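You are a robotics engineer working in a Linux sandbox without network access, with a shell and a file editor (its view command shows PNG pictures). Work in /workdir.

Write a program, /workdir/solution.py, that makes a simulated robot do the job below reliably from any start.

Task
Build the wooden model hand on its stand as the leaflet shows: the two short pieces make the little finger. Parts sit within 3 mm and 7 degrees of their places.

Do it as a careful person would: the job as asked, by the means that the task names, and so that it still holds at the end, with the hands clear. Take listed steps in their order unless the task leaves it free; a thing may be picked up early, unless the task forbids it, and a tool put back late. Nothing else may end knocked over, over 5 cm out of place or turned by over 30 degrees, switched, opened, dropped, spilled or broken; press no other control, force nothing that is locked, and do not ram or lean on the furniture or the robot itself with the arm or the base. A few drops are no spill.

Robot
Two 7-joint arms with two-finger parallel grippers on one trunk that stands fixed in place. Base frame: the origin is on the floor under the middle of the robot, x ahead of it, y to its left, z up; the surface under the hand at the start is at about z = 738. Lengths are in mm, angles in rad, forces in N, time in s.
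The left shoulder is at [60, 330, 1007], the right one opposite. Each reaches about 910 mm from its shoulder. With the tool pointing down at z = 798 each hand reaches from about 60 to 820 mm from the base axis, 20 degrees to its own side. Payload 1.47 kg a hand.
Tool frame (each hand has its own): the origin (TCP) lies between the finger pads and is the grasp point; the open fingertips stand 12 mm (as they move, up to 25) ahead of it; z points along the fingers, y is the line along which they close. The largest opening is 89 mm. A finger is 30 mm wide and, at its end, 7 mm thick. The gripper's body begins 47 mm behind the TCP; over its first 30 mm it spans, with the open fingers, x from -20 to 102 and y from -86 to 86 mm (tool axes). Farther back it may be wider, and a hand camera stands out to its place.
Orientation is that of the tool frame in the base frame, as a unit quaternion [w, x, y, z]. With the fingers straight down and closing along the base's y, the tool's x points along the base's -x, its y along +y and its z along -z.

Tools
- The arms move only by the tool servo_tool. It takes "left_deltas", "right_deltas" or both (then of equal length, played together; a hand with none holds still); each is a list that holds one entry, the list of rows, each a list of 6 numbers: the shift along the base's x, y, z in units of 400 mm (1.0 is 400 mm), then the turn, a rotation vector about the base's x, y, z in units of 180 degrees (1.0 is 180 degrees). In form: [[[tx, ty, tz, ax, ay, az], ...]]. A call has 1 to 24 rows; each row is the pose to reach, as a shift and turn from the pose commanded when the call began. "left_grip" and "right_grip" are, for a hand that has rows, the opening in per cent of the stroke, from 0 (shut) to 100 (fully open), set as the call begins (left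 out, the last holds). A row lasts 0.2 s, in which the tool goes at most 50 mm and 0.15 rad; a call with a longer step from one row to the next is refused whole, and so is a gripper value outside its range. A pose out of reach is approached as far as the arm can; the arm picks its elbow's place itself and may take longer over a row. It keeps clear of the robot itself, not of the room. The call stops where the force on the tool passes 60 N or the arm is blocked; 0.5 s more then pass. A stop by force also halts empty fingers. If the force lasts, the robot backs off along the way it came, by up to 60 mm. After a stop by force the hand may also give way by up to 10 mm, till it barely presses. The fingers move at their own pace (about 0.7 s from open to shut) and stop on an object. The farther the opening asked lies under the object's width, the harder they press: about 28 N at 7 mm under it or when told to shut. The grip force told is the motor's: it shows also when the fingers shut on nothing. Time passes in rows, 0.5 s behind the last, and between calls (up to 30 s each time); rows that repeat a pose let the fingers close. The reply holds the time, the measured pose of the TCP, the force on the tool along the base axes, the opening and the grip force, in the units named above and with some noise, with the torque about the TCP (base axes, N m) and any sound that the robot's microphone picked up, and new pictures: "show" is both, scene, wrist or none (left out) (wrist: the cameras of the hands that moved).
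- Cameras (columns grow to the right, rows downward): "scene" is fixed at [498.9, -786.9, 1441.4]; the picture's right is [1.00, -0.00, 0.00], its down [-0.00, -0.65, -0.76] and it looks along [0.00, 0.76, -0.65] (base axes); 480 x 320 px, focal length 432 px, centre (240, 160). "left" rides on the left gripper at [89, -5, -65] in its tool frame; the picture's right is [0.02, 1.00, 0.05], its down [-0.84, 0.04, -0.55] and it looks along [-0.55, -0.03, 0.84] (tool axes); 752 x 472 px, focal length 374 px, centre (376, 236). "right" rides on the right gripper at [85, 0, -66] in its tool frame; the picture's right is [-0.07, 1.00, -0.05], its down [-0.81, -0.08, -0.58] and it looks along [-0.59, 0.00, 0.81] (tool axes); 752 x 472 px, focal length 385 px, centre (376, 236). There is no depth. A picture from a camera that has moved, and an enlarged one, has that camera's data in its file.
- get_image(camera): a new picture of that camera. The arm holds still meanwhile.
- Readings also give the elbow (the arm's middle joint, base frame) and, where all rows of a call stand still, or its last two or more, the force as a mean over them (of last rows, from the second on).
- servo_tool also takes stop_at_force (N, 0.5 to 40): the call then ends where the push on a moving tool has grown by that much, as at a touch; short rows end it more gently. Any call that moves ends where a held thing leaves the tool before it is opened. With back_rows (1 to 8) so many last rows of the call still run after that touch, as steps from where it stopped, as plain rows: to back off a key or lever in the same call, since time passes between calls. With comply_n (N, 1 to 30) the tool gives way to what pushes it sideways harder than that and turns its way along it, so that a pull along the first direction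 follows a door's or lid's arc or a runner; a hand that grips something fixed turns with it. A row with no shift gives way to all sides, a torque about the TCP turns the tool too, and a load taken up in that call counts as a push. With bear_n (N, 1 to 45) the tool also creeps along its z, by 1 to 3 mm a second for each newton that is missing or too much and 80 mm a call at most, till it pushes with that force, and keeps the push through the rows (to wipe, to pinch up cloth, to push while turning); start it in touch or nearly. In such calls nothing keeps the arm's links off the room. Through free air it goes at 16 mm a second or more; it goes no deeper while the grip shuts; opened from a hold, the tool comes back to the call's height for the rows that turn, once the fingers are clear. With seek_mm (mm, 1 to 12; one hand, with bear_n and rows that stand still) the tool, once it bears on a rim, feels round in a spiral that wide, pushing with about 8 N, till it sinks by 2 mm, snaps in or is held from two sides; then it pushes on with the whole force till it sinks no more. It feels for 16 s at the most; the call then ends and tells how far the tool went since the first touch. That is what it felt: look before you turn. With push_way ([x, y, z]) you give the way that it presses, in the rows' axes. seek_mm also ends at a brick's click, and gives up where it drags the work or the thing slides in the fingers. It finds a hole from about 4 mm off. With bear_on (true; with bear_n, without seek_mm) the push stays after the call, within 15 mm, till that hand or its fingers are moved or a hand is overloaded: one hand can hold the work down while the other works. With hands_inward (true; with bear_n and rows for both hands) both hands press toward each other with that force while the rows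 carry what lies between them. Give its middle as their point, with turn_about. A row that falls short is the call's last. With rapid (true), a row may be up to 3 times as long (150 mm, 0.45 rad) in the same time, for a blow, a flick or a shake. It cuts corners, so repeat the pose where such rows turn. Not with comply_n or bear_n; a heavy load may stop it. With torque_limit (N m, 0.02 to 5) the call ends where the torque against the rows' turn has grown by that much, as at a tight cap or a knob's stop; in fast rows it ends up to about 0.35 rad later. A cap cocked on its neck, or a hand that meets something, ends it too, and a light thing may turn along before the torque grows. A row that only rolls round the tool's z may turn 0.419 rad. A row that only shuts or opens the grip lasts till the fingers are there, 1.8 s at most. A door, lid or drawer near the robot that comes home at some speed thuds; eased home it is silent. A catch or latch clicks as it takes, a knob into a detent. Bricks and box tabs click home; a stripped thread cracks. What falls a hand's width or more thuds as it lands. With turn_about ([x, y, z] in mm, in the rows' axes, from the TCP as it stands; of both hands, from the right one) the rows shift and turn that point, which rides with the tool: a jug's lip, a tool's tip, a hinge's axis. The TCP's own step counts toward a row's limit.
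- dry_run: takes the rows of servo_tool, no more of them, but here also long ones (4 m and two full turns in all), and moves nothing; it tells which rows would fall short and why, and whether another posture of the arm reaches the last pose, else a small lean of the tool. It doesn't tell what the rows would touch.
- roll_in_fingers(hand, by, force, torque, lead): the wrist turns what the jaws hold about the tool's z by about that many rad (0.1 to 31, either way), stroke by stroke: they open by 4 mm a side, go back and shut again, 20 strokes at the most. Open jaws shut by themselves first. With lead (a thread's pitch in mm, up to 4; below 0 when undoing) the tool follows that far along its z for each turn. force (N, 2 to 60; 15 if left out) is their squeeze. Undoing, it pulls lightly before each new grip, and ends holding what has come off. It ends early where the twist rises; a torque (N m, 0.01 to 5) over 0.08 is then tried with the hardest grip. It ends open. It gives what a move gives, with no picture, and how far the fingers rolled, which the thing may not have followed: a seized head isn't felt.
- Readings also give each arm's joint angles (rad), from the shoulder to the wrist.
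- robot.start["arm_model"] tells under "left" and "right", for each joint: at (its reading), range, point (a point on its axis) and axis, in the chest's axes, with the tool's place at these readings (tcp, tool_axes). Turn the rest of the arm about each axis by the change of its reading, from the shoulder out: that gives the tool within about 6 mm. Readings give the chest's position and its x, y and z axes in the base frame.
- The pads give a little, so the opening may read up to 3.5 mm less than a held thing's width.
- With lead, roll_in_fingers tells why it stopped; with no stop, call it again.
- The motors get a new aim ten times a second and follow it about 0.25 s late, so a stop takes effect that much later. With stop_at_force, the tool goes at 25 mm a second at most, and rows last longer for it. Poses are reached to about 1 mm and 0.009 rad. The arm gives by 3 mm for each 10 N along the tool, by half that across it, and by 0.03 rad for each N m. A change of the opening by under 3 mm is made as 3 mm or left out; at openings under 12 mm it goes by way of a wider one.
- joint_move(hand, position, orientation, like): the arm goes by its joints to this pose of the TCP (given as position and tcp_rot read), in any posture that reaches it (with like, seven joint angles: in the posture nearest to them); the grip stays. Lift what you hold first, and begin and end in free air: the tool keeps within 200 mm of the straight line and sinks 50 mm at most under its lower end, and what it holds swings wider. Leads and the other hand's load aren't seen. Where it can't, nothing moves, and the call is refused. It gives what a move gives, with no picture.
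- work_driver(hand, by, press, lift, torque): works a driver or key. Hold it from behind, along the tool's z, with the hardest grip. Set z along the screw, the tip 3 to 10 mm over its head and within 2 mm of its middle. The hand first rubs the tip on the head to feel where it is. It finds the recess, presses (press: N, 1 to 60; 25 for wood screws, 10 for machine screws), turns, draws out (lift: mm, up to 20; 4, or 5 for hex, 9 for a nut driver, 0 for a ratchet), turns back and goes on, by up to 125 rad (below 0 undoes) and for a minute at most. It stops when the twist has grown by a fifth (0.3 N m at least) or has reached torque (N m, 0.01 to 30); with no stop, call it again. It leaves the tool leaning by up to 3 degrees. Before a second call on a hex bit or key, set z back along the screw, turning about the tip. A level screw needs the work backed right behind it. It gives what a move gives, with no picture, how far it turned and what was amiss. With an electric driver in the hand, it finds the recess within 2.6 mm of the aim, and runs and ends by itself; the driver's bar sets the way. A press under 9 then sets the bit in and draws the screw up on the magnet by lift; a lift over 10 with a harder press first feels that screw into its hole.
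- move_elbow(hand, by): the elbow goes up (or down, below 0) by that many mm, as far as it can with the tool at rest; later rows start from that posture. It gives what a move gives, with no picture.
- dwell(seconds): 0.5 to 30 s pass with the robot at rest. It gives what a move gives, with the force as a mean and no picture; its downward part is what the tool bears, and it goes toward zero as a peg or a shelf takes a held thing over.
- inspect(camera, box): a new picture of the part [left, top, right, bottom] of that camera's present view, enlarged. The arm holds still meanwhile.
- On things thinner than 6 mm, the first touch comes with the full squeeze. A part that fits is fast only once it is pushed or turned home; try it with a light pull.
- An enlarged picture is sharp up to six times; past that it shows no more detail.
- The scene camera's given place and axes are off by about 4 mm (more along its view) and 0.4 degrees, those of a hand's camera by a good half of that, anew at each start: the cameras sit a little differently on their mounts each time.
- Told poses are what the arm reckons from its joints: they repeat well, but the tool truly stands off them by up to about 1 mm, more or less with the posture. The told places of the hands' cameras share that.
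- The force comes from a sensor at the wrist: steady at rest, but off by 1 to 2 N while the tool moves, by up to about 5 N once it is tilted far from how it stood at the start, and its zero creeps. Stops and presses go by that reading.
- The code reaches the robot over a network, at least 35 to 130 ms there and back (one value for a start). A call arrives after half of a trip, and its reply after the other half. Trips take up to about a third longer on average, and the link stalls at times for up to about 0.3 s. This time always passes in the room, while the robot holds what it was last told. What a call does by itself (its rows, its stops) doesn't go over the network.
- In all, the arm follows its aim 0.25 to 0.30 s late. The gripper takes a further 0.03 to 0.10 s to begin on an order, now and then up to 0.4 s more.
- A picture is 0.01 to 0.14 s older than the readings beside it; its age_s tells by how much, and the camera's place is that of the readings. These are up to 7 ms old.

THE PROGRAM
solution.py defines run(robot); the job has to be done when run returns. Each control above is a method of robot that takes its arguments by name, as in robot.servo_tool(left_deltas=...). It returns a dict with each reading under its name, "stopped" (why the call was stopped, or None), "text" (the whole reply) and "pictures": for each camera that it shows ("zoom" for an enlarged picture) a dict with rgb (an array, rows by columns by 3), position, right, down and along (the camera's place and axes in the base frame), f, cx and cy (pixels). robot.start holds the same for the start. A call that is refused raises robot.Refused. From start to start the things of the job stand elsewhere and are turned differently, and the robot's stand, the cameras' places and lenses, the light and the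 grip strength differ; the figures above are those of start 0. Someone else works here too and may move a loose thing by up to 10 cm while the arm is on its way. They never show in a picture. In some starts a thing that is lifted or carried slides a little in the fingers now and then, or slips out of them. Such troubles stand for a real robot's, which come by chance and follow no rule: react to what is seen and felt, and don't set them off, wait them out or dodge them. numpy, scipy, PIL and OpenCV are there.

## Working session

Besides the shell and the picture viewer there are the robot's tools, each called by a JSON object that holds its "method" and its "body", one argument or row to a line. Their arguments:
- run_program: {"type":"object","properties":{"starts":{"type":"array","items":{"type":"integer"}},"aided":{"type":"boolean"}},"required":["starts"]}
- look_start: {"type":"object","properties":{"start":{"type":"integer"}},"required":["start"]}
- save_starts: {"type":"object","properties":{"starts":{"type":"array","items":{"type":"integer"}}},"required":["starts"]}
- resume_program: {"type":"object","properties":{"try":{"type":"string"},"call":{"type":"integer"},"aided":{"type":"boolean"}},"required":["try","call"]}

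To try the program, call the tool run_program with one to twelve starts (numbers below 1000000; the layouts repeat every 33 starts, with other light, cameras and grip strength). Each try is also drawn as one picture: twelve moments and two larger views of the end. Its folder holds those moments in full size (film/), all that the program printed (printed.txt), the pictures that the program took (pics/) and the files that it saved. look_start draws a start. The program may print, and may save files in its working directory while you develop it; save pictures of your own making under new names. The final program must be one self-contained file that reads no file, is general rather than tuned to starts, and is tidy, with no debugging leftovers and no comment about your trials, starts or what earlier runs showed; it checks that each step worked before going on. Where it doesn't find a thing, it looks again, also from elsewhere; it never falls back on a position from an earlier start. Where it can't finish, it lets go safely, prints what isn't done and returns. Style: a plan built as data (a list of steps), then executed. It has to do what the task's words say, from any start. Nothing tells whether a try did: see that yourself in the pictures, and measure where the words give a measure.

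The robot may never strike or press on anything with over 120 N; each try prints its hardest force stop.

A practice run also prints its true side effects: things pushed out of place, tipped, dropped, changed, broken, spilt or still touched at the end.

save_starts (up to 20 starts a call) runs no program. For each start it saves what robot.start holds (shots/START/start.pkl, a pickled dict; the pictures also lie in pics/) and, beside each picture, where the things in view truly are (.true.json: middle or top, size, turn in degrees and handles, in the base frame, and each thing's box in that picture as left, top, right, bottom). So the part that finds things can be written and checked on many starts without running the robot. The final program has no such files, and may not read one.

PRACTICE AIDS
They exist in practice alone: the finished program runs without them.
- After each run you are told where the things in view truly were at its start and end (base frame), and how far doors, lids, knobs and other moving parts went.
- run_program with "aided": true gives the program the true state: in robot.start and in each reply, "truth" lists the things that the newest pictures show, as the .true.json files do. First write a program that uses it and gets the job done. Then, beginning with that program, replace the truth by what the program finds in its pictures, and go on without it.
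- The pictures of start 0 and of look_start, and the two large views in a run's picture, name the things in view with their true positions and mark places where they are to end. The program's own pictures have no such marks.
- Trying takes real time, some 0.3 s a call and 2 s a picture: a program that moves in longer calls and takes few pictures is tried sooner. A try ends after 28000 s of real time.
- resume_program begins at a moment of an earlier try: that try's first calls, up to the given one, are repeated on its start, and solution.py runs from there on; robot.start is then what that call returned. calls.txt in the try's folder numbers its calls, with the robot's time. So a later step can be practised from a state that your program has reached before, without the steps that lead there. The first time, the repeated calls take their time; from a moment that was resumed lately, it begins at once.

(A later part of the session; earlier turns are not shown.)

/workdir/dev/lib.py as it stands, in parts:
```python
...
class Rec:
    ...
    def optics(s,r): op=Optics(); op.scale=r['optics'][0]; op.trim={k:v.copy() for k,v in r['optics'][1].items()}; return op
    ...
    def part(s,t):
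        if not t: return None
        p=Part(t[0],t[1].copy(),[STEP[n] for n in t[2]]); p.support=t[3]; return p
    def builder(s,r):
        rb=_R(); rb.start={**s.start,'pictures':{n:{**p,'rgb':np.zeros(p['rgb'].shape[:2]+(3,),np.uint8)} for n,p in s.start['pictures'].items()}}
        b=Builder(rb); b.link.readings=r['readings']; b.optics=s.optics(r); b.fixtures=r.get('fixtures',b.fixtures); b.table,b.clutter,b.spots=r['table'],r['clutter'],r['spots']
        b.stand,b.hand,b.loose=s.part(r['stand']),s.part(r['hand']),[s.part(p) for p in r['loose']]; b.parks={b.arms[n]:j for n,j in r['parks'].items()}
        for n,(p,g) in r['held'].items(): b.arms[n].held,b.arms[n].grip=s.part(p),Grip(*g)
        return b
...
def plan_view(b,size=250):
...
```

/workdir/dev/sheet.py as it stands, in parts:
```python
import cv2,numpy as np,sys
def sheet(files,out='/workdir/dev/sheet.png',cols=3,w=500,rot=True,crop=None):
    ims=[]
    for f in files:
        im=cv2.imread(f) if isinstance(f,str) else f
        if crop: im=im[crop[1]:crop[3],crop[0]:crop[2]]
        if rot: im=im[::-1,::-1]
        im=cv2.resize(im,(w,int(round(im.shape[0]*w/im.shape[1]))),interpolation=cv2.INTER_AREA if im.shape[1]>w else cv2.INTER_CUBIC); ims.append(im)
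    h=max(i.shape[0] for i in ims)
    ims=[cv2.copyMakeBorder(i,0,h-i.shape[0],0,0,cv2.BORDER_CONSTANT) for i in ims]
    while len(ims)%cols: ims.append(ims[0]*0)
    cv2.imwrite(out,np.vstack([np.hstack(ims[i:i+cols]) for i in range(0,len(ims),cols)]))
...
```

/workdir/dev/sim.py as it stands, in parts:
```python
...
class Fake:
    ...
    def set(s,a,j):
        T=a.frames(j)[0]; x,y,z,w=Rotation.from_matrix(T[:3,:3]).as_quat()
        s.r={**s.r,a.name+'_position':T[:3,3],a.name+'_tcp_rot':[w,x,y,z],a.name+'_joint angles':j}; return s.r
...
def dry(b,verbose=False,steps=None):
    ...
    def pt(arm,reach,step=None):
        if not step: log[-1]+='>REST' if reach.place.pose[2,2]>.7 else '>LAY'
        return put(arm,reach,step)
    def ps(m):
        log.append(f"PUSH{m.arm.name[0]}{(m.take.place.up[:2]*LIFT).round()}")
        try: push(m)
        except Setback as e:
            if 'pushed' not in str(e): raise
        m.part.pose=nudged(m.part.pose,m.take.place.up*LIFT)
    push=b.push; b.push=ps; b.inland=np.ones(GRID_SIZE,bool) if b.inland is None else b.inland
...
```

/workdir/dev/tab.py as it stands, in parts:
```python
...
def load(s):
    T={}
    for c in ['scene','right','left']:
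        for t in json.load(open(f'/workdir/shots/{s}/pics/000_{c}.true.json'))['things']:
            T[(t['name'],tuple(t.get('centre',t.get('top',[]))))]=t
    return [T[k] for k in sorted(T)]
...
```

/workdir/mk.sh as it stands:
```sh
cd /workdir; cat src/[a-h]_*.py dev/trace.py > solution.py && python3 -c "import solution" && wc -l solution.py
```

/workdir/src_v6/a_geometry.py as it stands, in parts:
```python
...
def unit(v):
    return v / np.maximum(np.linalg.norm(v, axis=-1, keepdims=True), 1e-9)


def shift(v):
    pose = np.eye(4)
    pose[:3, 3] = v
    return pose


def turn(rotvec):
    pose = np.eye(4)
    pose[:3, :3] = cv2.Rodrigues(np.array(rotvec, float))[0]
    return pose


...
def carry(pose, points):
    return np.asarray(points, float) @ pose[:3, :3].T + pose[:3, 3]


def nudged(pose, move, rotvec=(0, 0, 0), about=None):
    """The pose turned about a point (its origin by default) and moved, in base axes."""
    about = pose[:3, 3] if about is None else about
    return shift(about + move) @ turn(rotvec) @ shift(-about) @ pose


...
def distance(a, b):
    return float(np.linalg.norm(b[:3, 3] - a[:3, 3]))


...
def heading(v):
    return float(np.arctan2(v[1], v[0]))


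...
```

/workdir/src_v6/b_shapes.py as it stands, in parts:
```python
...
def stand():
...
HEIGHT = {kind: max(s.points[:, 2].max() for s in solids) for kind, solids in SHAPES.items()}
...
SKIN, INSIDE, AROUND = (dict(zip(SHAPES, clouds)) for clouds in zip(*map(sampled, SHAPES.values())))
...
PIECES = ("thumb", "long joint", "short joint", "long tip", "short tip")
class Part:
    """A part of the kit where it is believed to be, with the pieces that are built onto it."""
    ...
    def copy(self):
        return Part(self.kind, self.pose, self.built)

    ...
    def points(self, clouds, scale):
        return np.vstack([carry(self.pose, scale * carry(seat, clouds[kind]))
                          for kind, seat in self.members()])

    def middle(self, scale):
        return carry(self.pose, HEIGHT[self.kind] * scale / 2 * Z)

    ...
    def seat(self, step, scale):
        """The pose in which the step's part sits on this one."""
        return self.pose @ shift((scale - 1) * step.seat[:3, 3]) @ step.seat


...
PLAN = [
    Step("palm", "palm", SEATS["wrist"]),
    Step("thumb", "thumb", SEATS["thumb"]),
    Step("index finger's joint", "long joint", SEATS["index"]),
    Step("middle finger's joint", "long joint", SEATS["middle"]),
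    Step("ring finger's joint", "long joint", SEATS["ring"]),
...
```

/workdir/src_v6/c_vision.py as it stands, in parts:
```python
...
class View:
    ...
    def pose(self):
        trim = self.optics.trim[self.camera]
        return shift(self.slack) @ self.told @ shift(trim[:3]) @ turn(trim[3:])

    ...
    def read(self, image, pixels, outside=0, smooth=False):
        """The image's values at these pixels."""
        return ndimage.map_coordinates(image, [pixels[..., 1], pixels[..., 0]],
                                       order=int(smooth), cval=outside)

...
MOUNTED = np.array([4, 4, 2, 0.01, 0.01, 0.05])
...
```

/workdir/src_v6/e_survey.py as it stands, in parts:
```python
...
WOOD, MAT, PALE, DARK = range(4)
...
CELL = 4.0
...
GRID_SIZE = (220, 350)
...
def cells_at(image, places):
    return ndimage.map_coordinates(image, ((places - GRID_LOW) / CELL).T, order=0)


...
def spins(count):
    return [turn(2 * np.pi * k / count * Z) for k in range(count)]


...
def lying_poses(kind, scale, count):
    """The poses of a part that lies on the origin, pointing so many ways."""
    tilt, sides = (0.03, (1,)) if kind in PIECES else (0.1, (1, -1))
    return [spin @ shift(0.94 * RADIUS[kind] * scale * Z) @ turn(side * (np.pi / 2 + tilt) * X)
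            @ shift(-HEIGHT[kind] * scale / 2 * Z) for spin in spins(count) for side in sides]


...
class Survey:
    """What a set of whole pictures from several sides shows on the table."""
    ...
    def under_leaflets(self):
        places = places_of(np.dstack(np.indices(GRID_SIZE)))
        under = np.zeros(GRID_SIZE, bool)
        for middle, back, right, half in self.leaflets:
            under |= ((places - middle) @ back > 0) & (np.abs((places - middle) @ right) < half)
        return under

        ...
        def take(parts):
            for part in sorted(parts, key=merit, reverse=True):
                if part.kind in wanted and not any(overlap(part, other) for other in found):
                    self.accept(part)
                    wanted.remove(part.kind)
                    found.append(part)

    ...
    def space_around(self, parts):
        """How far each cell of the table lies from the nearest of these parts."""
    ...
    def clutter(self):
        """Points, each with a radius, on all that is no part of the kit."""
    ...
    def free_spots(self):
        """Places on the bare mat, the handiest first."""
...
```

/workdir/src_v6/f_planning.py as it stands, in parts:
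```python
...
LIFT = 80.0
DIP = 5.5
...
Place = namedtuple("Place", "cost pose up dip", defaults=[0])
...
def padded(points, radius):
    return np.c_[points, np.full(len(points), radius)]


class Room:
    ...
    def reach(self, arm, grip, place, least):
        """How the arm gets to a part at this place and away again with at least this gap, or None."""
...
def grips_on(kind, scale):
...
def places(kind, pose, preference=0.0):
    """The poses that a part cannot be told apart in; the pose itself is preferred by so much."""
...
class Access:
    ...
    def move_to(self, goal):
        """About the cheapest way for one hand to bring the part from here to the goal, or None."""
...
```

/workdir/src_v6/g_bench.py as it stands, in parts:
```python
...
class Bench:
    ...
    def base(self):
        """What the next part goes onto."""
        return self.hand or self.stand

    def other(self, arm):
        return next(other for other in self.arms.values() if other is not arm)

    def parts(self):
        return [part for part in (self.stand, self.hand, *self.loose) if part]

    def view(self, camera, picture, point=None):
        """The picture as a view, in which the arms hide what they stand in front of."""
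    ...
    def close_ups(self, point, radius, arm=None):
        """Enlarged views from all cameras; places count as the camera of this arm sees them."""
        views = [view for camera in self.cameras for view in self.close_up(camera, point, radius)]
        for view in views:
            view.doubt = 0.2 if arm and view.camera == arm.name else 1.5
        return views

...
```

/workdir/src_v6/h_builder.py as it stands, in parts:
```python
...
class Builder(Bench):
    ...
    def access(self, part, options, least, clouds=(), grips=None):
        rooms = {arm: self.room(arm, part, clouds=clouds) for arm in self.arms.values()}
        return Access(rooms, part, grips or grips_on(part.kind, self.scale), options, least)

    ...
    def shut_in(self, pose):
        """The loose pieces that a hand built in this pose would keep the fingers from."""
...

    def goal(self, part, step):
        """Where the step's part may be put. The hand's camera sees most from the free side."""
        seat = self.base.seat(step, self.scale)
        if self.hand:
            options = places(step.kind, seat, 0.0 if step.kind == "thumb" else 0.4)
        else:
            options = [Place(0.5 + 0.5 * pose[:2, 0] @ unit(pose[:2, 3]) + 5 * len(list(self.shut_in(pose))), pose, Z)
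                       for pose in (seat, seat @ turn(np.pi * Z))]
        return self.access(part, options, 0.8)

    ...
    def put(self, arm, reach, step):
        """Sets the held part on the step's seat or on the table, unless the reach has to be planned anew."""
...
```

```bash
cd /workdir && cat > /tmp/e.py <<'E'
import sys; sys.path.insert(0,'/workdir/dev'); from ed import sub
sub('c',('''MOUNTED = np.array([4, 4, 2, 0.01, 0.01, 0.05])
''','''MOUNTED = np.array([4, 4, 2, 0.01, 0.01, 0.05])
UNTURNED = np.array([4, 4, 2, 0.01, 0.01, 1e-4])
'''))
sub('h',('''        """Copies of the held part and its base, fitted to close-ups; the part may have slid or swung."""
        views = self.close_ups(point, radius, arm)
        around = [part for part in self.parts() if part not in parts]
''','''        """Copies of the held part and its base, fitted to close-ups; the part may have slid or swung.

        The stand's turn shows only at its tenon, and poorly once the palm is close over that.
        """
        views = self.close_ups(point, radius, arm)
        around = [part for part in self.parts() if part not in parts]
        leeway = MOUNTED if self.hand or distance(arm.held.pose, self.stand.pose) > 100 else UNTURNED
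'''),
('[spread, MOUNTED][:len(parts)]','[spread, leeway][:len(parts)]'))
E
python3 /tmp/e.py; sh mk.sh
cat > dev/t12.py <<'E'
# dry runs on shuffled worlds: t12.py FROM TO
exec(open('/workdir/dev/sim.py').read().split("if __name__")[0])
def base_world(L):
    f=f'/workdir/dev/worlds/n{L}.pkl'
    if not os.path.exists(f):
        R=Rec(363+L); st=[r for r in R.recs if r['who']=='state'][0]; t=[r for r in R.recs if r['who']=='tour'][0]; op=R.optics(st)
        S=Survey([R.view(n,op) for n in t['views']],st['table']); b=R.builder(st)
        bare=((S.ground[...,MAT]>0.5)|((S.space_around(b.parts())<45)&~S.boards&ndimage.binary_dilation(S.inland,iterations=7)))&~S.under_leaflets()
        bare|=S.space_around([b.stand])<20
        pickle.dump((R.start,st,S.inland,bare),open(f,'wb'))
    R=Rec.__new__(Rec); R.start,st,inland,bare=pickle.load(open(f,'rb')); b=R.builder(st); b.inland=inland
    return b,bare
def shuffled(seed):
    rng=np.random.default_rng(seed); b,bare=base_world(seed%33); s=b.scale
    space=ndimage.distance_transform_edt(bare)*CELL
    low=b.clutter[b.clutter[:,2]<b.table+60]
    rad=lambda k:{'stand':56,'palm':50}.get(k,10)*s
    things=[b.stand]+b.loose; pieces=[p for p in b.loose if p.kind in PIECES]
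    for p,k in zip(pieces,rng.permutation([p.kind for p in pieces])):
        p.kind=str(k); p.pose=shift(p.pose[:3,3] if p.upright else np.r_[p.pose[:2,3],b.table])
    pos={p:(carry(p.pose,-8*X)[:2] if p.kind=='palm' else p.pose[:2,3]) for p in things}; R_={p:rad(p.kind) for p in things}; lying=set()
    for p in things:
        if p.pose[2,3]>b.table+6: continue
        lie=p.kind in PIECES and rng.random()<.03
        for _ in range(60):
            q=pos[p]+rng.normal(0,120 if rng.random()<.2 else 45,2); r=R_[p] if not lie else HEIGHT[p.kind]/2*s
            if cells_at(space,q[None])[0]>r+6 and np.linalg.norm(low[:,:2]-q,axis=1).min()>r+10 and all(np.linalg.norm(q-pos[o])>r+R_[o]+14 for o in things if o is not p) and min(np.linalg.norm(q-a.shoulder[:2]) for a in b.arms.values())<(780 if p.kind=='stand' else 840):
                pos[p]=q; R_[p]=r
                if lie: lying.add(p)
                break
        p.pose=shift(np.r_[pos[p],b.table])@turn(rng.uniform(0,6.28)*Z)@(shift(8*X) if p.kind=='palm' else lying_poses(p.kind,s,1)[0] if p in lying else np.eye(4))
    S=Survey.__new__(Survey); S.optics=b.optics; S.leaflets=[]; S.table=b.table; S.ground=np.zeros(GRID_SIZE+(4,)); S.ground[...,MAT]=bare&(S.space_around(things)>3)
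    b.spots=S.free_spots(); return b
if __name__=='__main__':
    for seed in (range(int(sys.argv[1]),int(sys.argv[2]),int(sys.argv[3])) if sys.argv[1]!='-' else map(int,sys.argv[2:])): print(seed,dry(shuffled(seed)),flush=True)
E
(timeout 3000 python3 dev/t12.py 0 33 2 > /tmp/r0.txt 2>&1 & timeout 3000 python3 dev/t12.py 1 33 2 > /tmp/r1.txt 2>&1; wait); cat /tmp/r0.txt /tmp/r1.txt | cut -c1-170
```

```text
2198 solution.py
0 ok   29s j28 r20/1.3>REST r20/0.2 r60/0.8 r20/1.0 r0/1.1 r0/1.1 r0/1.8 r20/0.9 r20/1.4 r20/1.3 r0/1.3
2 ok   41s j41 l40/1.1 r20/0.5 r20/0.8 l40/1.8 l60/3.8 r40/1.7>REST l20/2.9 r20/0.4 l40/1.8 l40/1.9 l20/1.9
4 ok   22s j30 r0/0.7 l20/0.2 l40/0.8 r0/1.3 r0/1.3 r0/2.2 l20/0.4 r0/1.4 r40/1.7 r0/1.6
6 ok   26s j38 r60/2.2 l20/0.7 l0/0.9 l20/1.5 l20/1.9 l0/2.0 l20/0.6 l0/1.0 l20/1.8 r60/3.5
8 ok   27s j39 l60/4.5 r40/0.8 r40/1.3 r60/2.9 l60/3.1 l60/4.6 r40/0.7 l60/2.5 l60/2.7 l60/3.0
10 ok   9s j28 l20/0.3 l60/0.8 l20/1.0 l20/1.7 l0/1.5 l0/2.6 l20/1.0 l20/1.6 l40/1.8 l90_/3.9
12 ok   42s j29 r0/0.4 l0/0.5 l20/0.6 l0/1.0 l0/0.9 l0/2.9 l0/0.5 l0/0.9 r20/1.9 l0/1.5
14 ok   47s j32 r20/1.0 r20/0.1 r0/0.6 r0/0.9 r20/1.3 r0/2.4 r20/0.3 r0/0.7 r0/0.7 r0/0.8
16 ok   22s j35 r40p/7.7 l40/0.5 l40/0.6 r60/2.1 r40/2.6 r20/4.0 l40/0.6 r60/1.8 r40/1.8 r40/2.3
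18 ok   14s j24 r20p/7.3 r40/0.7 r20/1.0 r0/1.4 r0/1.6 r0/2.2 r20/1.0 r0/1.4 r40/1.8 r0/1.5
20 ok   79s j34 l20/1.2 r0/0.2 l0/0.5 l20/1.1 r20/2.3 l20/3.4 l0/0.5 l0/0.9 l0/1.4 l0/1.2
22 ok   18s j38 l60/1.5 r20/0.2 r40/0.5 l20/1.5 l0/1.5 l20/2.5 r40/0.6 l20/1.5 l40/1.6 l0/1.6
24 ok   17s j26 l20/1.4 l0/0.3 l0/0.3 l0/0.6 l0/0.7 l0/2.1 l0/0.3 l20/1.0 l20/2.0 l0/1.1
26 ok   28s j35 r40/2.3>REST r20p/6.4 l0/0.1 r20/0.2 r20/0.7 r20/1.9 r20/5.1 r20/0.2 r20/0.8 r20/2.5 r20/6.2
28 ok   30s j27 r20/1.0 r0/0.1 r20/0.2 r20/0.8 r20/3.3 r20/5.8 r20/0.1 r20/0.9 r20/2.2 r20/5.5
30 ok   16s j28 r0/0.7 r0/0.3 r0/0.8 r0/1.1 l0/1.2 l0/2.3 r0/0.8 r0/1.1 l0/1.2 r0/1.4
32 ok   14s j26 r20/1.3 r40/0.3 r20/1.0 r0/1.4 r20/1.6 r0/3.4 r20/0.9 r0/1.3 r20/1.5 r0/1.5
1 ok   72s j33 r20p/6.9 r40/0.6 r0/0.6 r20/1.2 l40/1.9 r0/1.6 r20/0.4 r0/0.9 l20/1.5 l60/3.2
little finger's joint: no grip on the short joint is in reach
3 FAIL 19s j17 r60/2.0 l40/0.4 r20/0.5 r20/1.7 r40/4.1
5 ok   27s j41 r40/1.6 l40/0.6 l40/1.2 r60/2.5 r60/4.3 r60/4.0 l40/0.9 r60/2.0 r60/2.1 r60/4.0
7 ok   32s j38 r60/4.5 l20/0.1 l40/0.5 l40/2.8 r60/3.4 r60/9.4 l40/0.4 r60/2.3 r60/2.6 r60/3.5
9 ok   23s j27 l20p/6.0 l40/0.4 l0/0.9 l0/1.4 l20/1.9 l0/2.0 l0/0.9 l0/1.2 l20/1.7 l60/5.3
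11 ok   39s j33 r20/1.0 l20/0.2 l20/0.3 r0/1.3 r40/2.1 r0/3.0 l20/0.2 l20/1.0 r20/1.9 r0/1.7
13 ok   40s j42 l60/1.6 r20/0.1 r20/0.4 r20/1.5 l40/1.9 l20/3.3 r20/0.3 l60/1.7 l60/2.1 l60/2.2
15 ok   71s j42 r0/0.6 r60/0.8 r20/1.0 r20/1.6 l40/2.0 r0/2.1 l60_/2.2 r20/1.4 l40/1.7 l60/2.5
17 ok   22s j38 r0/0.8 r40/0.4 l110_/2.8>LAY r40_/2.9 l20/1.6 l0/1.4 l0/2.1 r40/0.7 l20/1.5 r0/1.4 l0/1.6
19 ok   43s j35 r40/1.0 r0/0.2 r20/0.3 r0/1.0 r20/1.9 l20/4.4 r0/0.2 r20/1.3 l60/2.1 r0/1.7
21 ok   42s j34 r60/1.9 r40/0.4 r40/0.8 r40/2.4 l40/3.0 l110_/4.8>LAY l40_/4.3 r40/0.4 r40/2.2 l40/2.7 l40/3.8
23 ok   9s j24 r60/1.6 r60/0.7 r20/1.0 r0/1.3 r0/1.2 r20/2.9 r20/0.9 r20/1.5 r20/1.5 r0/1.4
25 ok   21s j40 l20/0.4 r60/1.0 l40/1.2 l20/2.3 r40/2.6 l20/3.0 r40/1.0 l40/1.7 r60/2.1 l20/1.8
27 ok   22s j26 r60/2.9 l60/0.9 l40/1.2 l40/1.9 l40/2.1 l20/3.1 l40/0.9 l60/2.2 l40/2.2 l20/2.5
29 ok   18s j37 r0/0.9 r40/0.4 r20/0.5 r0/1.1 l0/1.6 r0/1.9 r20/0.3 r0/0.8 l40/1.7 r60/3.0
31 ok   6s j24 l40p/8.4 l0/0.3 l0/0.7 l0/0.8 l0/0.9 l20/2.6 r20/0.1 l0/0.8 l0/0.8 l0/1.1
```

```bash
cd /workdir && (timeout 3400 python3 dev/t12.py 33 233 2 > /tmp/r0.txt 2>&1 & timeout 3400 python3 dev/t12.py 34 233 2 > /tmp/r1.txt 2>&1; wait); cat /tmp/r0.txt /tmp/r1.txt | grep -c " ok"; cat /tmp/r0.txt /tmp/r1.txt | grep -v " ok " | cut -c1-170
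```

```text
Still running in the background as job /tmp/bash_jobs.1000/549b2476f4ad (pid 11872).
```

```bash
sleep 570; cat /tmp/r0.txt /tmp/r1.txt | grep -c " ok"; cat /tmp/r0.txt /tmp/r1.txt | grep -v " ok " | cut -c1-170
```

```text
144
thumb: no grip on the thumb is in reach
147 FAIL 3s j2 r20/0.8
little finger's tip: no grip on the short tip is in reach
94 FAIL 44s j25 r60/1.9 l0/0.4 r20/0.2 r20/1.0 r40/6.2 r20/7.9 r20/0.1 r20/0.7 r20/1.2
little finger's joint: no grip on the short joint is in reach
106 FAIL 19s j14 l60/2.7 l0/0.3 l40/0.7 l40/2.8 r60/6.6
little finger's joint: no grip on the short joint is in reach
114 FAIL 7s j11 r60/1.7 r0/0.0 r40/0.4 r20/1.4 r40/3.6
little finger's joint: no grip on the short joint is in reach
170 FAIL 11s j19 r60/1.7 l40/0.7 r40/0.4 r40/1.9 r40/6.0
little finger's joint: no grip on the short joint is in reach
182 FAIL 11s j13 r20/1.6 r0/0.1 r20/0.4 r40/2.3 r40/5.7
```

```bash
cd /workdir; sleep 400; cat /tmp/r0.txt /tmp/r1.txt | grep -c " ok"; cat /tmp/r0.txt /tmp/r1.txt | grep FAIL | cut -c1-100; cat > /tmp/c.py <<'E'
exec(open('/workdir/dev/t12.py').read().split("if __name__==")[0].replace('split("if __name__")','split("if __"+"name__")') if 0 else open('/workdir/dev/t12.py').read().rsplit("if __name__==",1)[0])
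ims=[]
for s in map(int,sys.argv[1:]):
    b=shuffled(s); dry(b); im=plan_view(b)[40:340,60:420].copy(); cv2.putText(im,str(s),(5,20),0,.7,(255,255,0),2); ims.append(im)
    print(s,b.base.pose[:3,3],np.degrees(heading(b.base.pose[:,0])).round(),b.scale)
while len(ims)%4: ims.append(0*ims[0])
cv2.imwrite('/workdir/dev/sheet.png',np.vstack([np.hstack(ims[i:i+4]) for i in range(0,len(ims),4)]))
E
python3 /tmp/c.py 3 147 94 106 114 170 182
```

```text
174
147 FAIL 3s j2 r20/0.8
203 FAIL 11s j22 r60/2.2 l40/1.1 r40/0.9 l60/3.1 l60/4.9
94 FAIL 44s j25 r60/1.9 l0/0.4 r20/0.2 r20/1.0 r40/6.2 r20/7.9 r20/0.1 r20/0.7 r20/1.2
106 FAIL 19s j14 l60/2.7 l0/0.3 l40/0.7 l40/2.8 r60/6.6
114 FAIL 7s j11 r60/1.7 r0/0.0 r40/0.4 r20/1.4 r40/3.6
170 FAIL 11s j19 r60/1.7 l40/0.7 r40/0.4 r40/1.9 r40/6.0
182 FAIL 11s j13 r20/1.6 r0/0.1 r20/0.4 r40/2.3 r40/5.7
little finger's joint: no grip on the short joint is in reach
3 [776.04 -68.07 780.97] 6.0 0.963454723051287
thumb: no grip on the thumb is in reach
147 [ 773.57 -139.96  790.09] -173.0 1.0184270015730523
little finger's tip: no grip on the short tip is in reach
94 [ 716.04 -100.1   785.72] 12.0 0.9650023762552373
little finger's joint: no grip on the short joint is in reach
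106 [ 738.9  -112.09  783.24] -64.0 0.9432692727638204
little finger's joint: no grip on the short joint is in reach
114 [ 805.57 -176.5   790.09] 11.0 1.0184270015730523
little finger's joint: no grip on the short joint is in reach
170 [769.88  13.35 785.31] 54.0 0.9948613965896708
little finger's joint: no grip on the short joint is in reach
182 [745.94 -37.55 786.58] 41.0 0.9854608032544755
```

View /workdir/dev/sheet.png

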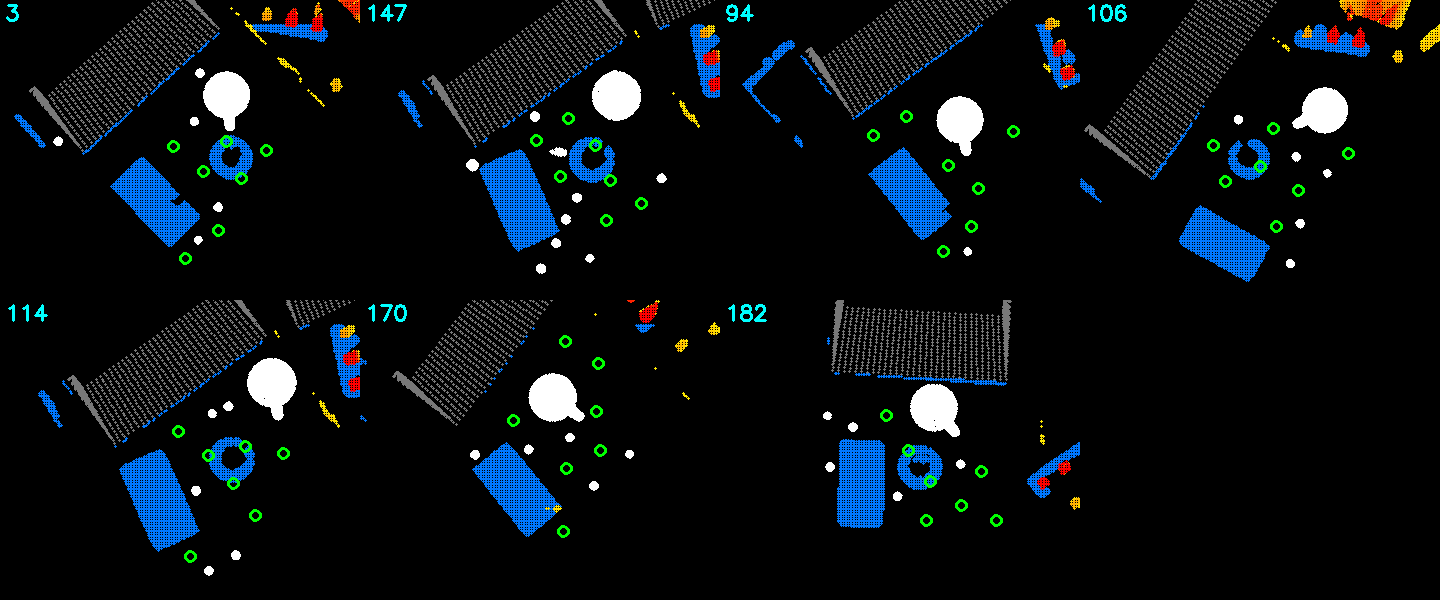

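```bash
cd /workdir; cat /tmp/r0.txt /tmp/r1.txt | grep -c " ok"; cat /tmp/r0.txt /tmp/r1.txt | grep FAIL | cut -c1-100; cat > /tmp/c2.py <<'E'
exec(open('/workdir/dev/t12.py').read().rsplit("if __name__==",1)[0])
def hardest(b,pose):
    out=[]
    for i,step in enumerate(PLAN[1:],1):
        hand=Part('palm',pose,PLAN[1:i]); b.hand=hand; keep=b.loose; b.loose=[]
        g=b.goal(Part(step.kind,np.eye(4)),step); m=g.move_to(g); out.append(round(m.cost,1) if m else 'X'); b.hand=None; b.loose=keep
    return ' '.join(map(str,out))
for s in map(int,sys.argv[1:]):
    b=shuffled(s); seat=b.stand.seat(PLAN[0],b.scale); t=time.process_time()
    print(s,seat[:2,3].round(),round(min(np.linalg.norm(seat[:2,3]-a.shoulder[:2]) for a in b.arms.values())),*[f"\n   {np.degrees(heading(p[:,0])):.0f}: "+hardest(b,p) for p in (seat,seat@turn(np.pi*Z))],round(time.process_time()-t),flush=True)
E
python3 /tmp/c2.py 3 147 94 106 114 170 182 203
```

```text
181
147 FAIL 3s j2 r20/0.8
203 FAIL 11s j22 r60/2.2 l40/1.1 r40/0.9 l60/3.1 l60/4.9
94 FAIL 44s j25 r60/1.9 l0/0.4 r20/0.2 r20/1.0 r40/6.2 r20/7.9 r20/0.1 r20/0.7 r20/1.2
106 FAIL 19s j14 l60/2.7 l0/0.3 l40/0.7 l40/2.8 r60/6.6
114 FAIL 7s j11 r60/1.7 r0/0.0 r40/0.4 r20/1.4 r40/3.6
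170 FAIL 11s j19 r60/1.7 l40/0.7 r40/0.4 r40/1.9 r40/6.0
182 FAIL 11s j13 r20/1.6 r0/0.1 r20/0.4 r40/2.3 r40/5.7
214 FAIL 212s j50 r60p/8.9 l90_/2.4 l90_/2.7 r20/1.6 r20/0.2>REST PUSHl[92. 38.] PUSHl[  -0. -100.] 
3 [776. -68.] 762 
   -174: X 2.4 2.3 2.4 4.0 2.4 2.2 2.2 2.7 
   6: 0.1 0.5 2.0 5.0 X 0.3 1.8 5.6 X 18
147 [ 774. -140.] 739 
   -173: 4.2 2.0 1.9 1.9 3.4 2.2 2.1 2.0 2.4 
   7: 0.0 0.3 1.7 3.5 X 0.3 1.6 4.8 X 15
94 [ 716. -100.] 695 
   12: 0.0 0.2 1.1 2.4 10.7 0.1 0.8 1.9 X 
   -168: 1.2 2.0 2.0 2.0 3.6 1.8 2.1 2.0 2.4 18
106 [ 739. -112.] 713 
   116: 0.5 1.3 2.9 2.7 4.5 0.8 2.7 2.5 3.0 
   -64: 0.3 0.7 3.9 5.1 10.4 0.6 3.7 4.4 7.0 25
114 [ 806. -177.] 761 
   -169: X 2.3 2.6 2.6 3.7 2.4 2.7 2.5 2.9 
   11: 0.0 0.4 1.8 4.6 X 0.3 1.6 5.0 X 13
170 [770.  13.] 777 
   54: 0.1 0.5 2.6 6.1 X 0.6 2.6 6.7 X 
   -126: 1.0 2.1 2.4 2.4 4.0 1.8 2.3 2.4 2.8 18
182 [746. -38.] 746 
   -139: 1.2 2.2 2.8 2.8 3.6 2.0 2.5 2.6 3.0 
   41: 0.1 0.5 1.9 4.3 X 0.3 1.7 5.2 X 22
203 [770.  13.] 777 
   -107: 0.4 1.3 3.2 3.0 4.3 1.1 2.9 3.0 3.1 
   73: 0.3 0.6 4.3 7.1 X 0.8 3.7 5.2 8.8 22
```

```bash
cd /workdir && cat /tmp/r0.txt /tmp/r1.txt | grep FAIL | cut -c1-100; cat > /tmp/e.py <<'E'
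import sys; sys.path.insert(0,'/workdir/dev'); from ed import sub
sub('h',('''    def goal(self, part, step):
''','''    def trouble(self, palm, pose):
        """How hard it is, with the palm in this pose, to get at the loose pieces and at the outer seats."""
        total = 5 * len(list(self.shut_in(pose)))
        for index, step in enumerate(PLAN):
            if step.kind in ("thumb", "short joint", "short tip"):
                hand = Part("palm", pose, PLAN[1:index])
                seat = self.access(palm, places(step.kind, hand.seat(step, self.scale)), 0.8,
                                   [padded(hand.points(SKIN, self.scale), 0)], grips_on(step.kind, self.scale))
                move = seat.move_to(seat)
                total += (move.cost / 4) ** 2 if move else 40
        return total

    def goal(self, part, step):
'''),
('''            options = [Place(0.5 + 0.5 * pose[:2, 0] @ unit(pose[:2, 3]) + 5 * len(list(self.shut_in(pose))), pose, Z)
                       for pose in (seat, seat @ turn(np.pi * Z))]
''','''            ways = [Place(self.trouble(part, seat @ spin), seat @ spin, Z) for spin in spins(2)]
            options = [way for way in ways if all(way.cost < other.cost + 6 for other in ways)]
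'''))
E
python3 /tmp/e.py; sh mk.sh; (python3 dev/t12.py - 3 147 94 106 & python3 dev/t12.py - 114 170 182 203; wait)
```

```text
147 FAIL 3s j2 r20/0.8
203 FAIL 11s j22 r60/2.2 l40/1.1 r40/0.9 l60/3.1 l60/4.9
94 FAIL 44s j25 r60/1.9 l0/0.4 r20/0.2 r20/1.0 r40/6.2 r20/7.9 r20/0.1 r20/0.7 r20/1.2
106 FAIL 19s j14 l60/2.7 l0/0.3 l40/0.7 l40/2.8 r60/6.6
114 FAIL 7s j11 r60/1.7 r0/0.0 r40/0.4 r20/1.4 r40/3.6
170 FAIL 11s j19 r60/1.7 l40/0.7 r40/0.4 r40/1.9 r40/6.0
182 FAIL 11s j13 r20/1.6 r0/0.1 r20/0.4 r40/2.3 r40/5.7
214 FAIL 212s j50 r60p/8.9 l90_/2.4 l90_/2.7 r20/1.6 r20/0.2>REST PUSHl[92. 38.] PUSHl[  -0. -100.] 
2210 solution.py
thumb: no grip on the thumb is in reach
114 FAIL 36s j6 r0/0.1>REST r20/42.1 r0/0.1>REST
thumb: no grip on the thumb is in reach
3 FAIL 89s j11 l20/1.5>REST r20p/7.9>REST l60/42.1
170 ok   65s j42 r20/0.2>REST r40p/8.7 l60/1.0 l40/1.5 r60/1.8 r60/2.5 r60/3.9 l60/1.3 r60/1.8 r60/1.7 r40/2.3
thumb: no grip on the thumb is in reach
147 FAIL 23s j2 r20/2.2
182 ok   37s j33 r20p/7.8 l60/1.4 r40/1.3 r40/1.7 r40/3.2 r20/3.0 l40/1.5 r40/2.1 r60/2.3 l60/3.5
94 ok   47s j25 r0/3.5 r60/1.3 r40/1.2 r40/1.8 r60/2.5 r0/2.8 r40/1.0 r20/1.7 r20/1.5 r20/1.9
203 ok   31s j45 r60p/8.9 l40/0.4 l40/1.1 r60/2.5 l75/7.1 r60/4.0 l40/0.7 r60/2.0 r60/2.0 r60/3.7
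little finger's joint: no grip on the short joint is in reach
106 FAIL 38s j14 l60/10.0 l0/0.3 l40/0.7 l40/2.8 r60/6.6
```

```bash
cd /workdir && grep -n "LIFT" src/*.py; cat > /tmp/e.py <<'E'
import sys; sys.path.insert(0,'/workdir/dev'); from ed import sub
sub('f',('''# A part leaves its place along "up". Over the last "dip" mm the fingers feel their way down
# to it, as they may touch the table there.
Place = namedtuple("Place", "cost pose up dip", defaults=[0])''','''# A part leaves its place by "lift" mm along "up". Over the last "dip" mm the fingers feel their
# way down to it, as they may touch the table there.
Place = namedtuple("Place", "cost pose up lift dip", defaults=[LIFT, 0])'''),
('np.linspace(0, LIFT, round(4 * np.linalg.norm(place.up)))','np.linspace(0, place.lift, int(place.lift / 30) + 2)'),
('unit(Z + lean * axis), DIP)','unit(Z + lean * axis), dip=DIP)'))
sub('h',('(move.cost / 4) ** 2 if','(move.cost / 4) ** 3 if'),
('''0.0 if step.kind == "thumb" else 0.4)
''','''0.0 if step.kind == "thumb" else 0.4)
            options += [place._replace(cost=place.cost + 2, lift=LIFT / 2) for place in options]
'''),
('Place(0, part.pose, way / LIFT)','Place(0, part.pose, unit(way), np.linalg.norm(way))'),
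('nudged(tool, LIFT * move.take.place.up)','nudged(tool, move.take.place.lift * move.take.place.up)'),
('nudged(goal, (LIFT - 8) * up)','nudged(goal, (reach.place.lift - 8) * up)'))
E
python3 /tmp/e.py; sed -i 's/m.take.place.up\[:2\]\*LIFT/m.take.place.up[:2]*m.take.place.lift/; s/m.take.place.up\*LIFT/m.take.place.up*m.take.place.lift/' dev/sim.py; sed -i "s|        if not step: log\[-1\]+=|        if reach.place.lift<LIFT: log[-1]+='s'\n        if not step: log[-1]+=|" dev/sim.py; sh mk.sh; (python3 dev/t12.py - 3 147 94 106 & python3 dev/t12.py - 114 170 182 203; wait)
```

```text
src/f_planning.py:8:LIFT = 80.0
src/f_planning.py:70:        lifted = [nudged(over, d * place.up) for d in np.linspace(0, LIFT, round(4 * np.linalg.norm(place.up)))]
src/h_builder.py:161:                access = self.access(part, [Place(0, part.pose, way / LIFT)], 2.0,
src/h_builder.py:226:            arm.servo([(height * take.place.up, np.zeros(3)) for height in (2, 5, 9, 14, 22, 35, 50, 65, LIFT)])
src/h_builder.py:263:            arm.slide(nudged(tool, LIFT * move.take.place.up), 3, force=6)
src/h_builder.py:367:        hover = nudged(goal, (LIFT - 8) * up) @ arm.grip.tool
src/h_builder.py:446:        arm.slide(nudged(arm.pose, LIFT * Z))
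2211 solution.py
114 ok   41s j28 r0/0.1>REST r20/41.9 r75/6.1s r40/1.4 r40/1.7 r40/1.7 r20/2.8 r40/1.3 r40/1.7 r40/1.9 r40/2.1
3 ok   99s j42 l20/1.5>REST r20p/7.9>REST l60/41.8 l40/0.3>REST r75/4.3s r40/1.5 r40/1.8 r20/2.4 r20/3.5 r40/1.4 l60/2.5 l60/2.7 r20/2.2
170 ok   64s j42 r20/0.2>REST r40p/8.4 l60/1.0 l40/1.5 r60/1.8 r60/2.5 r60/3.9 l60/1.3 r60/1.8 r60/1.7 r40/2.3
147 ok   31s j26 r20/2.0 r75/3.8s r40/1.2 r40/1.7 r40/1.7 r90_/4.8 r40/1.3 r40/1.7 r40/1.8 r20/1.8
182 ok   37s j33 r20p/7.5 l60/1.4 r40/1.3 r40/1.7 r40/3.2 r20/3.0 l40/1.5 r40/2.1 r60/2.3 l60/3.5
203 ok   32s j45 r60p/8.6 l40/0.4 l40/1.1 r60/2.5 l75/7.1 r60/4.0 l40/0.7 r60/2.0 r60/2.0 r60/3.7
94 ok   46s j25 r0/3.2 r60/1.3 r40/1.2 r40/1.8 r60/2.5 r0/2.8 r40/1.0 r20/1.7 r20/1.5 r20/1.9
106 ok   55s j40 r40/1.1>REST r60p/10.5 r40/0.7 r40/0.8 l60/2.6 l60/3.1 l60/4.5 r40/0.5 l60/2.0 l60/2.0 l60/2.6
```

```bash
cd /workdir && cat > /tmp/e.py <<'E'
import sys; sys.path.insert(0,'/workdir/dev'); from ed import sub
sub('f',('''def places(kind, pose, preference=0.0):
    """The poses that a part cannot be told apart in; the pose itself is preferred by so much."""''','''def places(kind, pose):
    """The poses that a part cannot be told apart in."""'''),
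('Place(preference * (1 - spin[0, 0]), pose @ spin, axis)','Place(0, pose @ spin, axis)'),
('''def rough_costs(''','''def seatings(kind, seat):
    """The ways to seat a piece. The hand's camera sees most from the free side; far out, it has to come in low."""
    preference = 0.0 if kind == "thumb" else 0.4
    return [Place(cost + preference * (1 - spin[0, 0]), seat @ spin, seat[:3, 2], lift)
            for cost, lift in ((0, LIFT), (2, LIFT / 2)) for spin in spins(24)]


def rough_costs('''))
sub('h',('''            options = places(step.kind, seat, 0.0 if step.kind == "thumb" else 0.4)
            options += [place._replace(cost=place.cost + 2, lift=LIFT / 2) for place in options]
''','''            options = seatings(step.kind, seat)
'''),
('''"""Where the step's part may be put. The hand's camera sees most from the free side."""''','''"""Where the step's part may be put. The palm fits the stand either way round."""'''),
('places(step.kind, hand.seat(step, self.scale))','seatings(step.kind, hand.seat(step, self.scale))'))
E
python3 /tmp/e.py; sh mk.sh; (python3 dev/t12.py - 3 114 106 & python3 dev/t12.py - 214; wait); cat > /tmp/c3.py <<'E'
exec(open('/workdir/dev/t12.py').read().rsplit("if __name__==",1)[0])
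ims=[]
for s in map(int,sys.argv[1:]):
    b=shuffled(s); im=cv2.resize(plan_view(b)[40:340,60:420],None,fx=2,fy=2,interpolation=cv2.INTER_NEAREST); cv2.putText(im,str(s),(5,20),0,.7,(255,255,0),2); ims.append(im)
    print([(p.kind,p.middle(b.scale).round().tolist(),p.upright) for p in b.parts()])
cv2.imwrite('/workdir/dev/sheet.png',np.hstack(ims))
E
python3 /tmp/c3.py 214
```

```text
2217 solution.py
214 ok   130s j39 r60p/8.1>REST r40/2.5 l90_/2.0 l40_/3.0 l90_/3.5 r40/1.9 r20/3.5 l40/1.0 r40/1.6 r40/1.9 r20/2.2
3 ok   147s j42 l20/1.5>REST r20p/7.9>REST l60/8.0 l40/0.3>REST r75/4.3s r40/1.5 r40/1.8 r20/2.4 r20/3.5 r40/1.4 l60/2.5 l60/2.7 r20/2.2
114 ok   64s j28 r0/0.1>REST r20/8.7 r75/6.1s r40/1.4 r40/1.7 r40/1.7 r20/2.8 r40/1.3 r40/1.7 r40/1.9 r40/2.1
106 ok   89s j40 r40/1.1>REST r60p/11.9 r40/0.7 r40/0.8 l60/2.6 l60/3.1 l60/4.5 r40/0.5 l60/2.0 l60/2.0 l60/2.6
[('stand', [709.0, 65.0, 773.0], np.True_), ('palm', [837.0, -18.0, 788.0], np.True_), ('long tip', [646.0, -51.0, 767.0], np.True_), ('long tip', [527.0, -64.0, 767.0], np.True_), ('long joint', [481.0, -51.0, 752.0], np.False_), ('long joint', [506.0, 22.0, 766.0], np.True_), ('thumb', [631.0, 150.0, 754.0], np.False_), ('long joint', [702.0, 209.0, 752.0], np.False_), ('short tip', [647.0, -91.0, 761.0], np.True_), ('long tip', [480.0, 150.0, 780.0], np.True_), ('short joint', [608.0, 62.0, 760.0], np.True_)]
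```

View /workdir/dev/sheet.png

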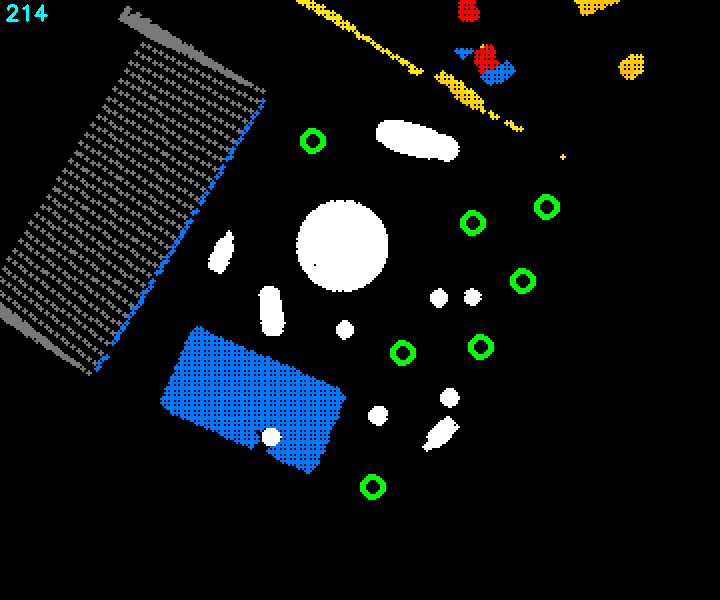

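```bash
cd /workdir && sed -i 's/^    space=ndimage.distance_transform_edt(bare)\*CELL/    space=ndimage.distance_transform_edt(bare)*CELL; b.clutter=b.clutter[np.linalg.norm(b.clutter[:,:2]-b.stand.pose[:2,3],axis=1)>64]/' dev/t12.py && ( (python3 dev/sim.py $(seq 0 2 32) > /tmp/s0.txt 2>&1; timeout 5000 python3 dev/t12.py 234 434 2 > /tmp/r0.txt 2>&1) & (python3 dev/sim.py $(seq 1 2 32) > /tmp/s1.txt 2>&1; timeout 5000 python3 dev/t12.py 235 434 2 > /tmp/r1.txt 2>&1); wait)
```

```text
Still running in the background as job /tmp/bash_jobs.1000/b76c7c2a5c7f (pid 12355).
```

```bash
sleep 200; cat /tmp/s0.txt /tmp/s1.txt | sort -n | cut -c1-130
```

```text
0 ok   22s j25 r0/1.6 r0/0.3 r0/0.3 r0/0.7 r0/0.7 r0/1.6 r20/0.3 r20/0.8 r20/1.0 r0/0.9
1 ok   51s j32 r20p/8.4 r40/0.4 r20/0.5 r0/0.8 r20/1.5 r40/4.1 r20/0.5 l20/1.3 r20/1.6 l0/1.5
2 ok   60s j35 l40/1.5 r20/0.1 r40/0.6 l20/1.8 l20/2.1 l20/2.9 r20/0.5 l40/1.7 l20/1.7 r40/0.3>REST l20/1.9
3 ok   41s j36 r20p/7.1 l40/0.4 l20/0.5 l20/1.2 r20/1.9 l20/6.2 l60_/2.1 r0/1.1 r0/1.2 r40/2.7
4 ok   49s j30 r20/0.7 l0/0.1 l0/0.3 r0/0.8 r0/1.1 r20/3.6 l20/0.1 l20/0.8 r0/0.9 r0/1.3
5 ok   50s j33 l40/1.8 r60/1.4 l40/1.6 l60/2.0 l40/1.9 l20/4.2 r60/1.3 l60/1.8 l40/1.8 l40/2.3
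6 ok   47s j30 r60/3.6 l40/1.2 l20/0.2 l20/0.7 l0/1.7 l0/1.5 l0/0.1 l0/0.4 l20/0.9 l0/0.8
7 ok   51s j37 l60/2.8 r40/0.4 l0/0.1 l0/0.8 l20/1.6 l0/2.4 l20/0.1 l0/0.6 l20/1.1 l0/1.7
8 ok   45s j33 r20/1.3 r0/0.6 l20/0.4 r20/1.4 r0/1.5 r20/4.7 r20/0.3 r0/1.4 r0/1.5 r0/1.8
9 ok   41s j34 l60/1.4 l40/0.7 l0/0.3 l20/1.2 l20/2.7 l0/1.4 l0/0.3 l20/1.1 l20/2.4 l60_/1.7>REST l0/0.8
10 ok   45s j32 l40/1.5 r40/0.5 r40/1.1 l0/1.4 l0/1.5 l0/2.7 l20/1.0 l0/1.4 l40/1.7 l0/1.4
11 ok   63s j25 r20p/7.7 r20/0.2 r20/0.2 r20/0.8 r0/1.4 r0/3.5 r20/0.1 r20/0.9 r20/1.0 r0/2.0
12 ok   40s j30 r0/0.4 r0/0.3 l0/0.1 l0/0.8 r40/2.4 l0/2.5 l90_/3.7 l0/0.5 l0/0.6 l0/1.0
13 ok   57s j36 r20/1.5 l20/0.1 l40/0.5 r40/1.7 r20/1.7 r60/4.2 l40/0.4 r40/1.6 r40/1.7 r40/3.1
14 ok   30s j35 r20/0.7 r0/0.3 l20/0.2 l20/0.6 r20/1.2 r0/1.5 l20/0.4 l20/0.7 r0/0.8 r0/0.8
15 ok   57s j36 r20/1.0 r40/0.6 l40/0.5 r0/1.2 r60/4.3 r20/3.3 l20/0.5 r0/1.3 r0/1.2 r0/1.4
16 ok   105s j40 r60/2.1>REST l20p/8.3 l40/0.5 l40/0.6 r60/2.1 r40/2.4 r20/4.0 l40/0.5 r60/2.0 r40/1.9 r60/2.5
17 ok   46s j33 r0/1.1 r20/0.2 l20/0.2 l20/0.8 l20/2.2 r0/2.0 l40/0.3 l20/0.8 r20/1.7 r0/1.4
18 ok   94s j35 r0p/6.3 l20/0.3 r0/0.1 r0/0.5 r0/0.5 r0/1.7 r0/0.1 r0/0.4 r20/1.3 r60/2.0>REST r0/0.9
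19 ok   47s j29 r60p/9.6 r40/0.4 r40/0.6 r0/1.6 r20/2.7 r0/2.7 r20/0.4 r20/2.1 r0/2.2 r0/2.9
20 ok   41s j29 l0/2.0 l20/0.1 l0/0.2 l0/0.5 l20/2.2 l0/2.5 l0/0.1 l0/0.4 l20/1.0 l0/1.0
21 ok   50s j29 l0/1.0 l20/0.3 l0/0.3 l0/1.1 l0/1.6 l20/7.2 l0/0.1 l0/0.7 l20/1.1 l0/1.7
22 ok   62s j33 r40p/7.7 l60/0.7 l20/0.9 l20/1.6 l0/1.4 r20/2.5 r40/1.0 l20/1.3 l20/1.5 l0/1.4
23 ok   30s j26 r60p/8.2 r60/0.8 r20/1.0 r0/1.6 r20/1.7 r0/2.0 r20/1.0 r20/1.4 r20/1.7 r0/1.4
24 ok   58s j27 l40/1.1 l40/0.3 l0/0.9 l0/1.5 l20/2.1 l0/2.5 l0/1.0 l0/1.3 l20/1.7 l20/1.9
25 ok   65s j33 r40/1.7 l40/0.5 l40/0.7 r40/1.9 r40/2.2 r20/4.2 l40/0.5 r40/1.6 r40/1.7 r20/1.9
26 ok   60s j39 r20/2.8 r60/0.8 r40/1.2 l40/1.6 r40/1.7 l40/3.2 r40/1.0 l40/1.5 r40/1.6 l20/1.7
27 ok   47s j29 l20/2.1 l0/0.2 l0/0.1 l0/0.5 l0/0.6 l20/5.3 l0/0.1 l20/0.7 l20/1.4 l20/4.4
29 ok   58s j33 r20/1.1 r40/0.6 r40/0.8 r0/1.2 l40/3.1 l0/3.1 r20/0.4 r0/1.3 r0/1.2 l0/1.5
```

```bash
sleep 575; cat /tmp/s0.txt /tmp/s1.txt | grep -c " ok "; cat /tmp/r0.txt /tmp/r1.txt | grep -c " ok"; cat /tmp/r0.txt /tmp/r1.txt | grep FAIL | cut -c1-100
```

```text
33
18
```

```bash
sleep 575
```

```text
(no output)
```

```bash
sleep 575
```

```text
(no output)
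```

```bash
sleep 575
```

```text
(no output)
```

```bash
sleep 575
```

```text
(no output)
```

```bash
sleep 575
```

```text
(no output)
```

```bash
sleep 575
```

```text
(no output)
```

```bash
sleep 575
```

```text
(no output)
```

```bash
sleep 500; cat /tmp/r0.txt /tmp/r1.txt | grep -c " ok"; cat /tmp/r0.txt /tmp/r1.txt | grep -v " ok " | cut -c1-130
```

```text
163
ring finger's tip: no grip on the long tip is in reach
366 FAIL 42s j26 r60/2.9 r40/0.5 r0/0.7 r0/1.2 l20/1.8 l20/3.1 r40/0.6 r0/1.1
ring finger's joint: no grip on the long joint is in reach
372 FAIL 16s j10 l20/0.7 l40/0.4 l75_/3.1 l0/1.4
ring finger's tip: the right arm has no free way
281 FAIL 65s j28 r0/1.3 l20/0.1 l40/0.5 r20/1.7 r60/2.9 r40/7.6 l20/0.5 r20/1.5 r60/2.0
```

```bash
cd /workdir; sed -i "s|    print(s,b.base.pose|    print([(p.kind,p.middle(b.scale).round().tolist(),bool(p.upright)) for p in b.loose]); print(s,b.base.pose|" /tmp/c.py; python3 /tmp/c.py 366 372 281
```

```text
ring finger's tip: no grip on the long tip is in reach
[('short tip', [650.0, 149.0, 754.0], True), ('long tip', [655.0, 310.0, 760.0], True)]
366 [606.11 -56.05 780.97] 135.0 0.963454723051287
ring finger's joint: no grip on the long joint is in reach
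[('long tip', [410.0, 317.0, 758.0], True), ('short tip', [581.0, 229.0, 751.0], True), ('short joint', [366.0, 291.0, 751.0], True), ('long tip', [320.0, 570.0, 758.0], True), ('long tip', [314.0, 527.0, 758.0], True), ('long joint', [876.0, 451.0, 757.0], True)]
372 [598.63 470.85 780.  ] -167.0 1.0271479942664368
ring finger's tip: the right arm has no free way
[('short tip', [557.0, -197.0, 759.0], True), ('long tip', [490.0, 232.0, 765.0], True)]
281 [640.76 -50.48 786.58] -115.0 0.9854608032544755
```

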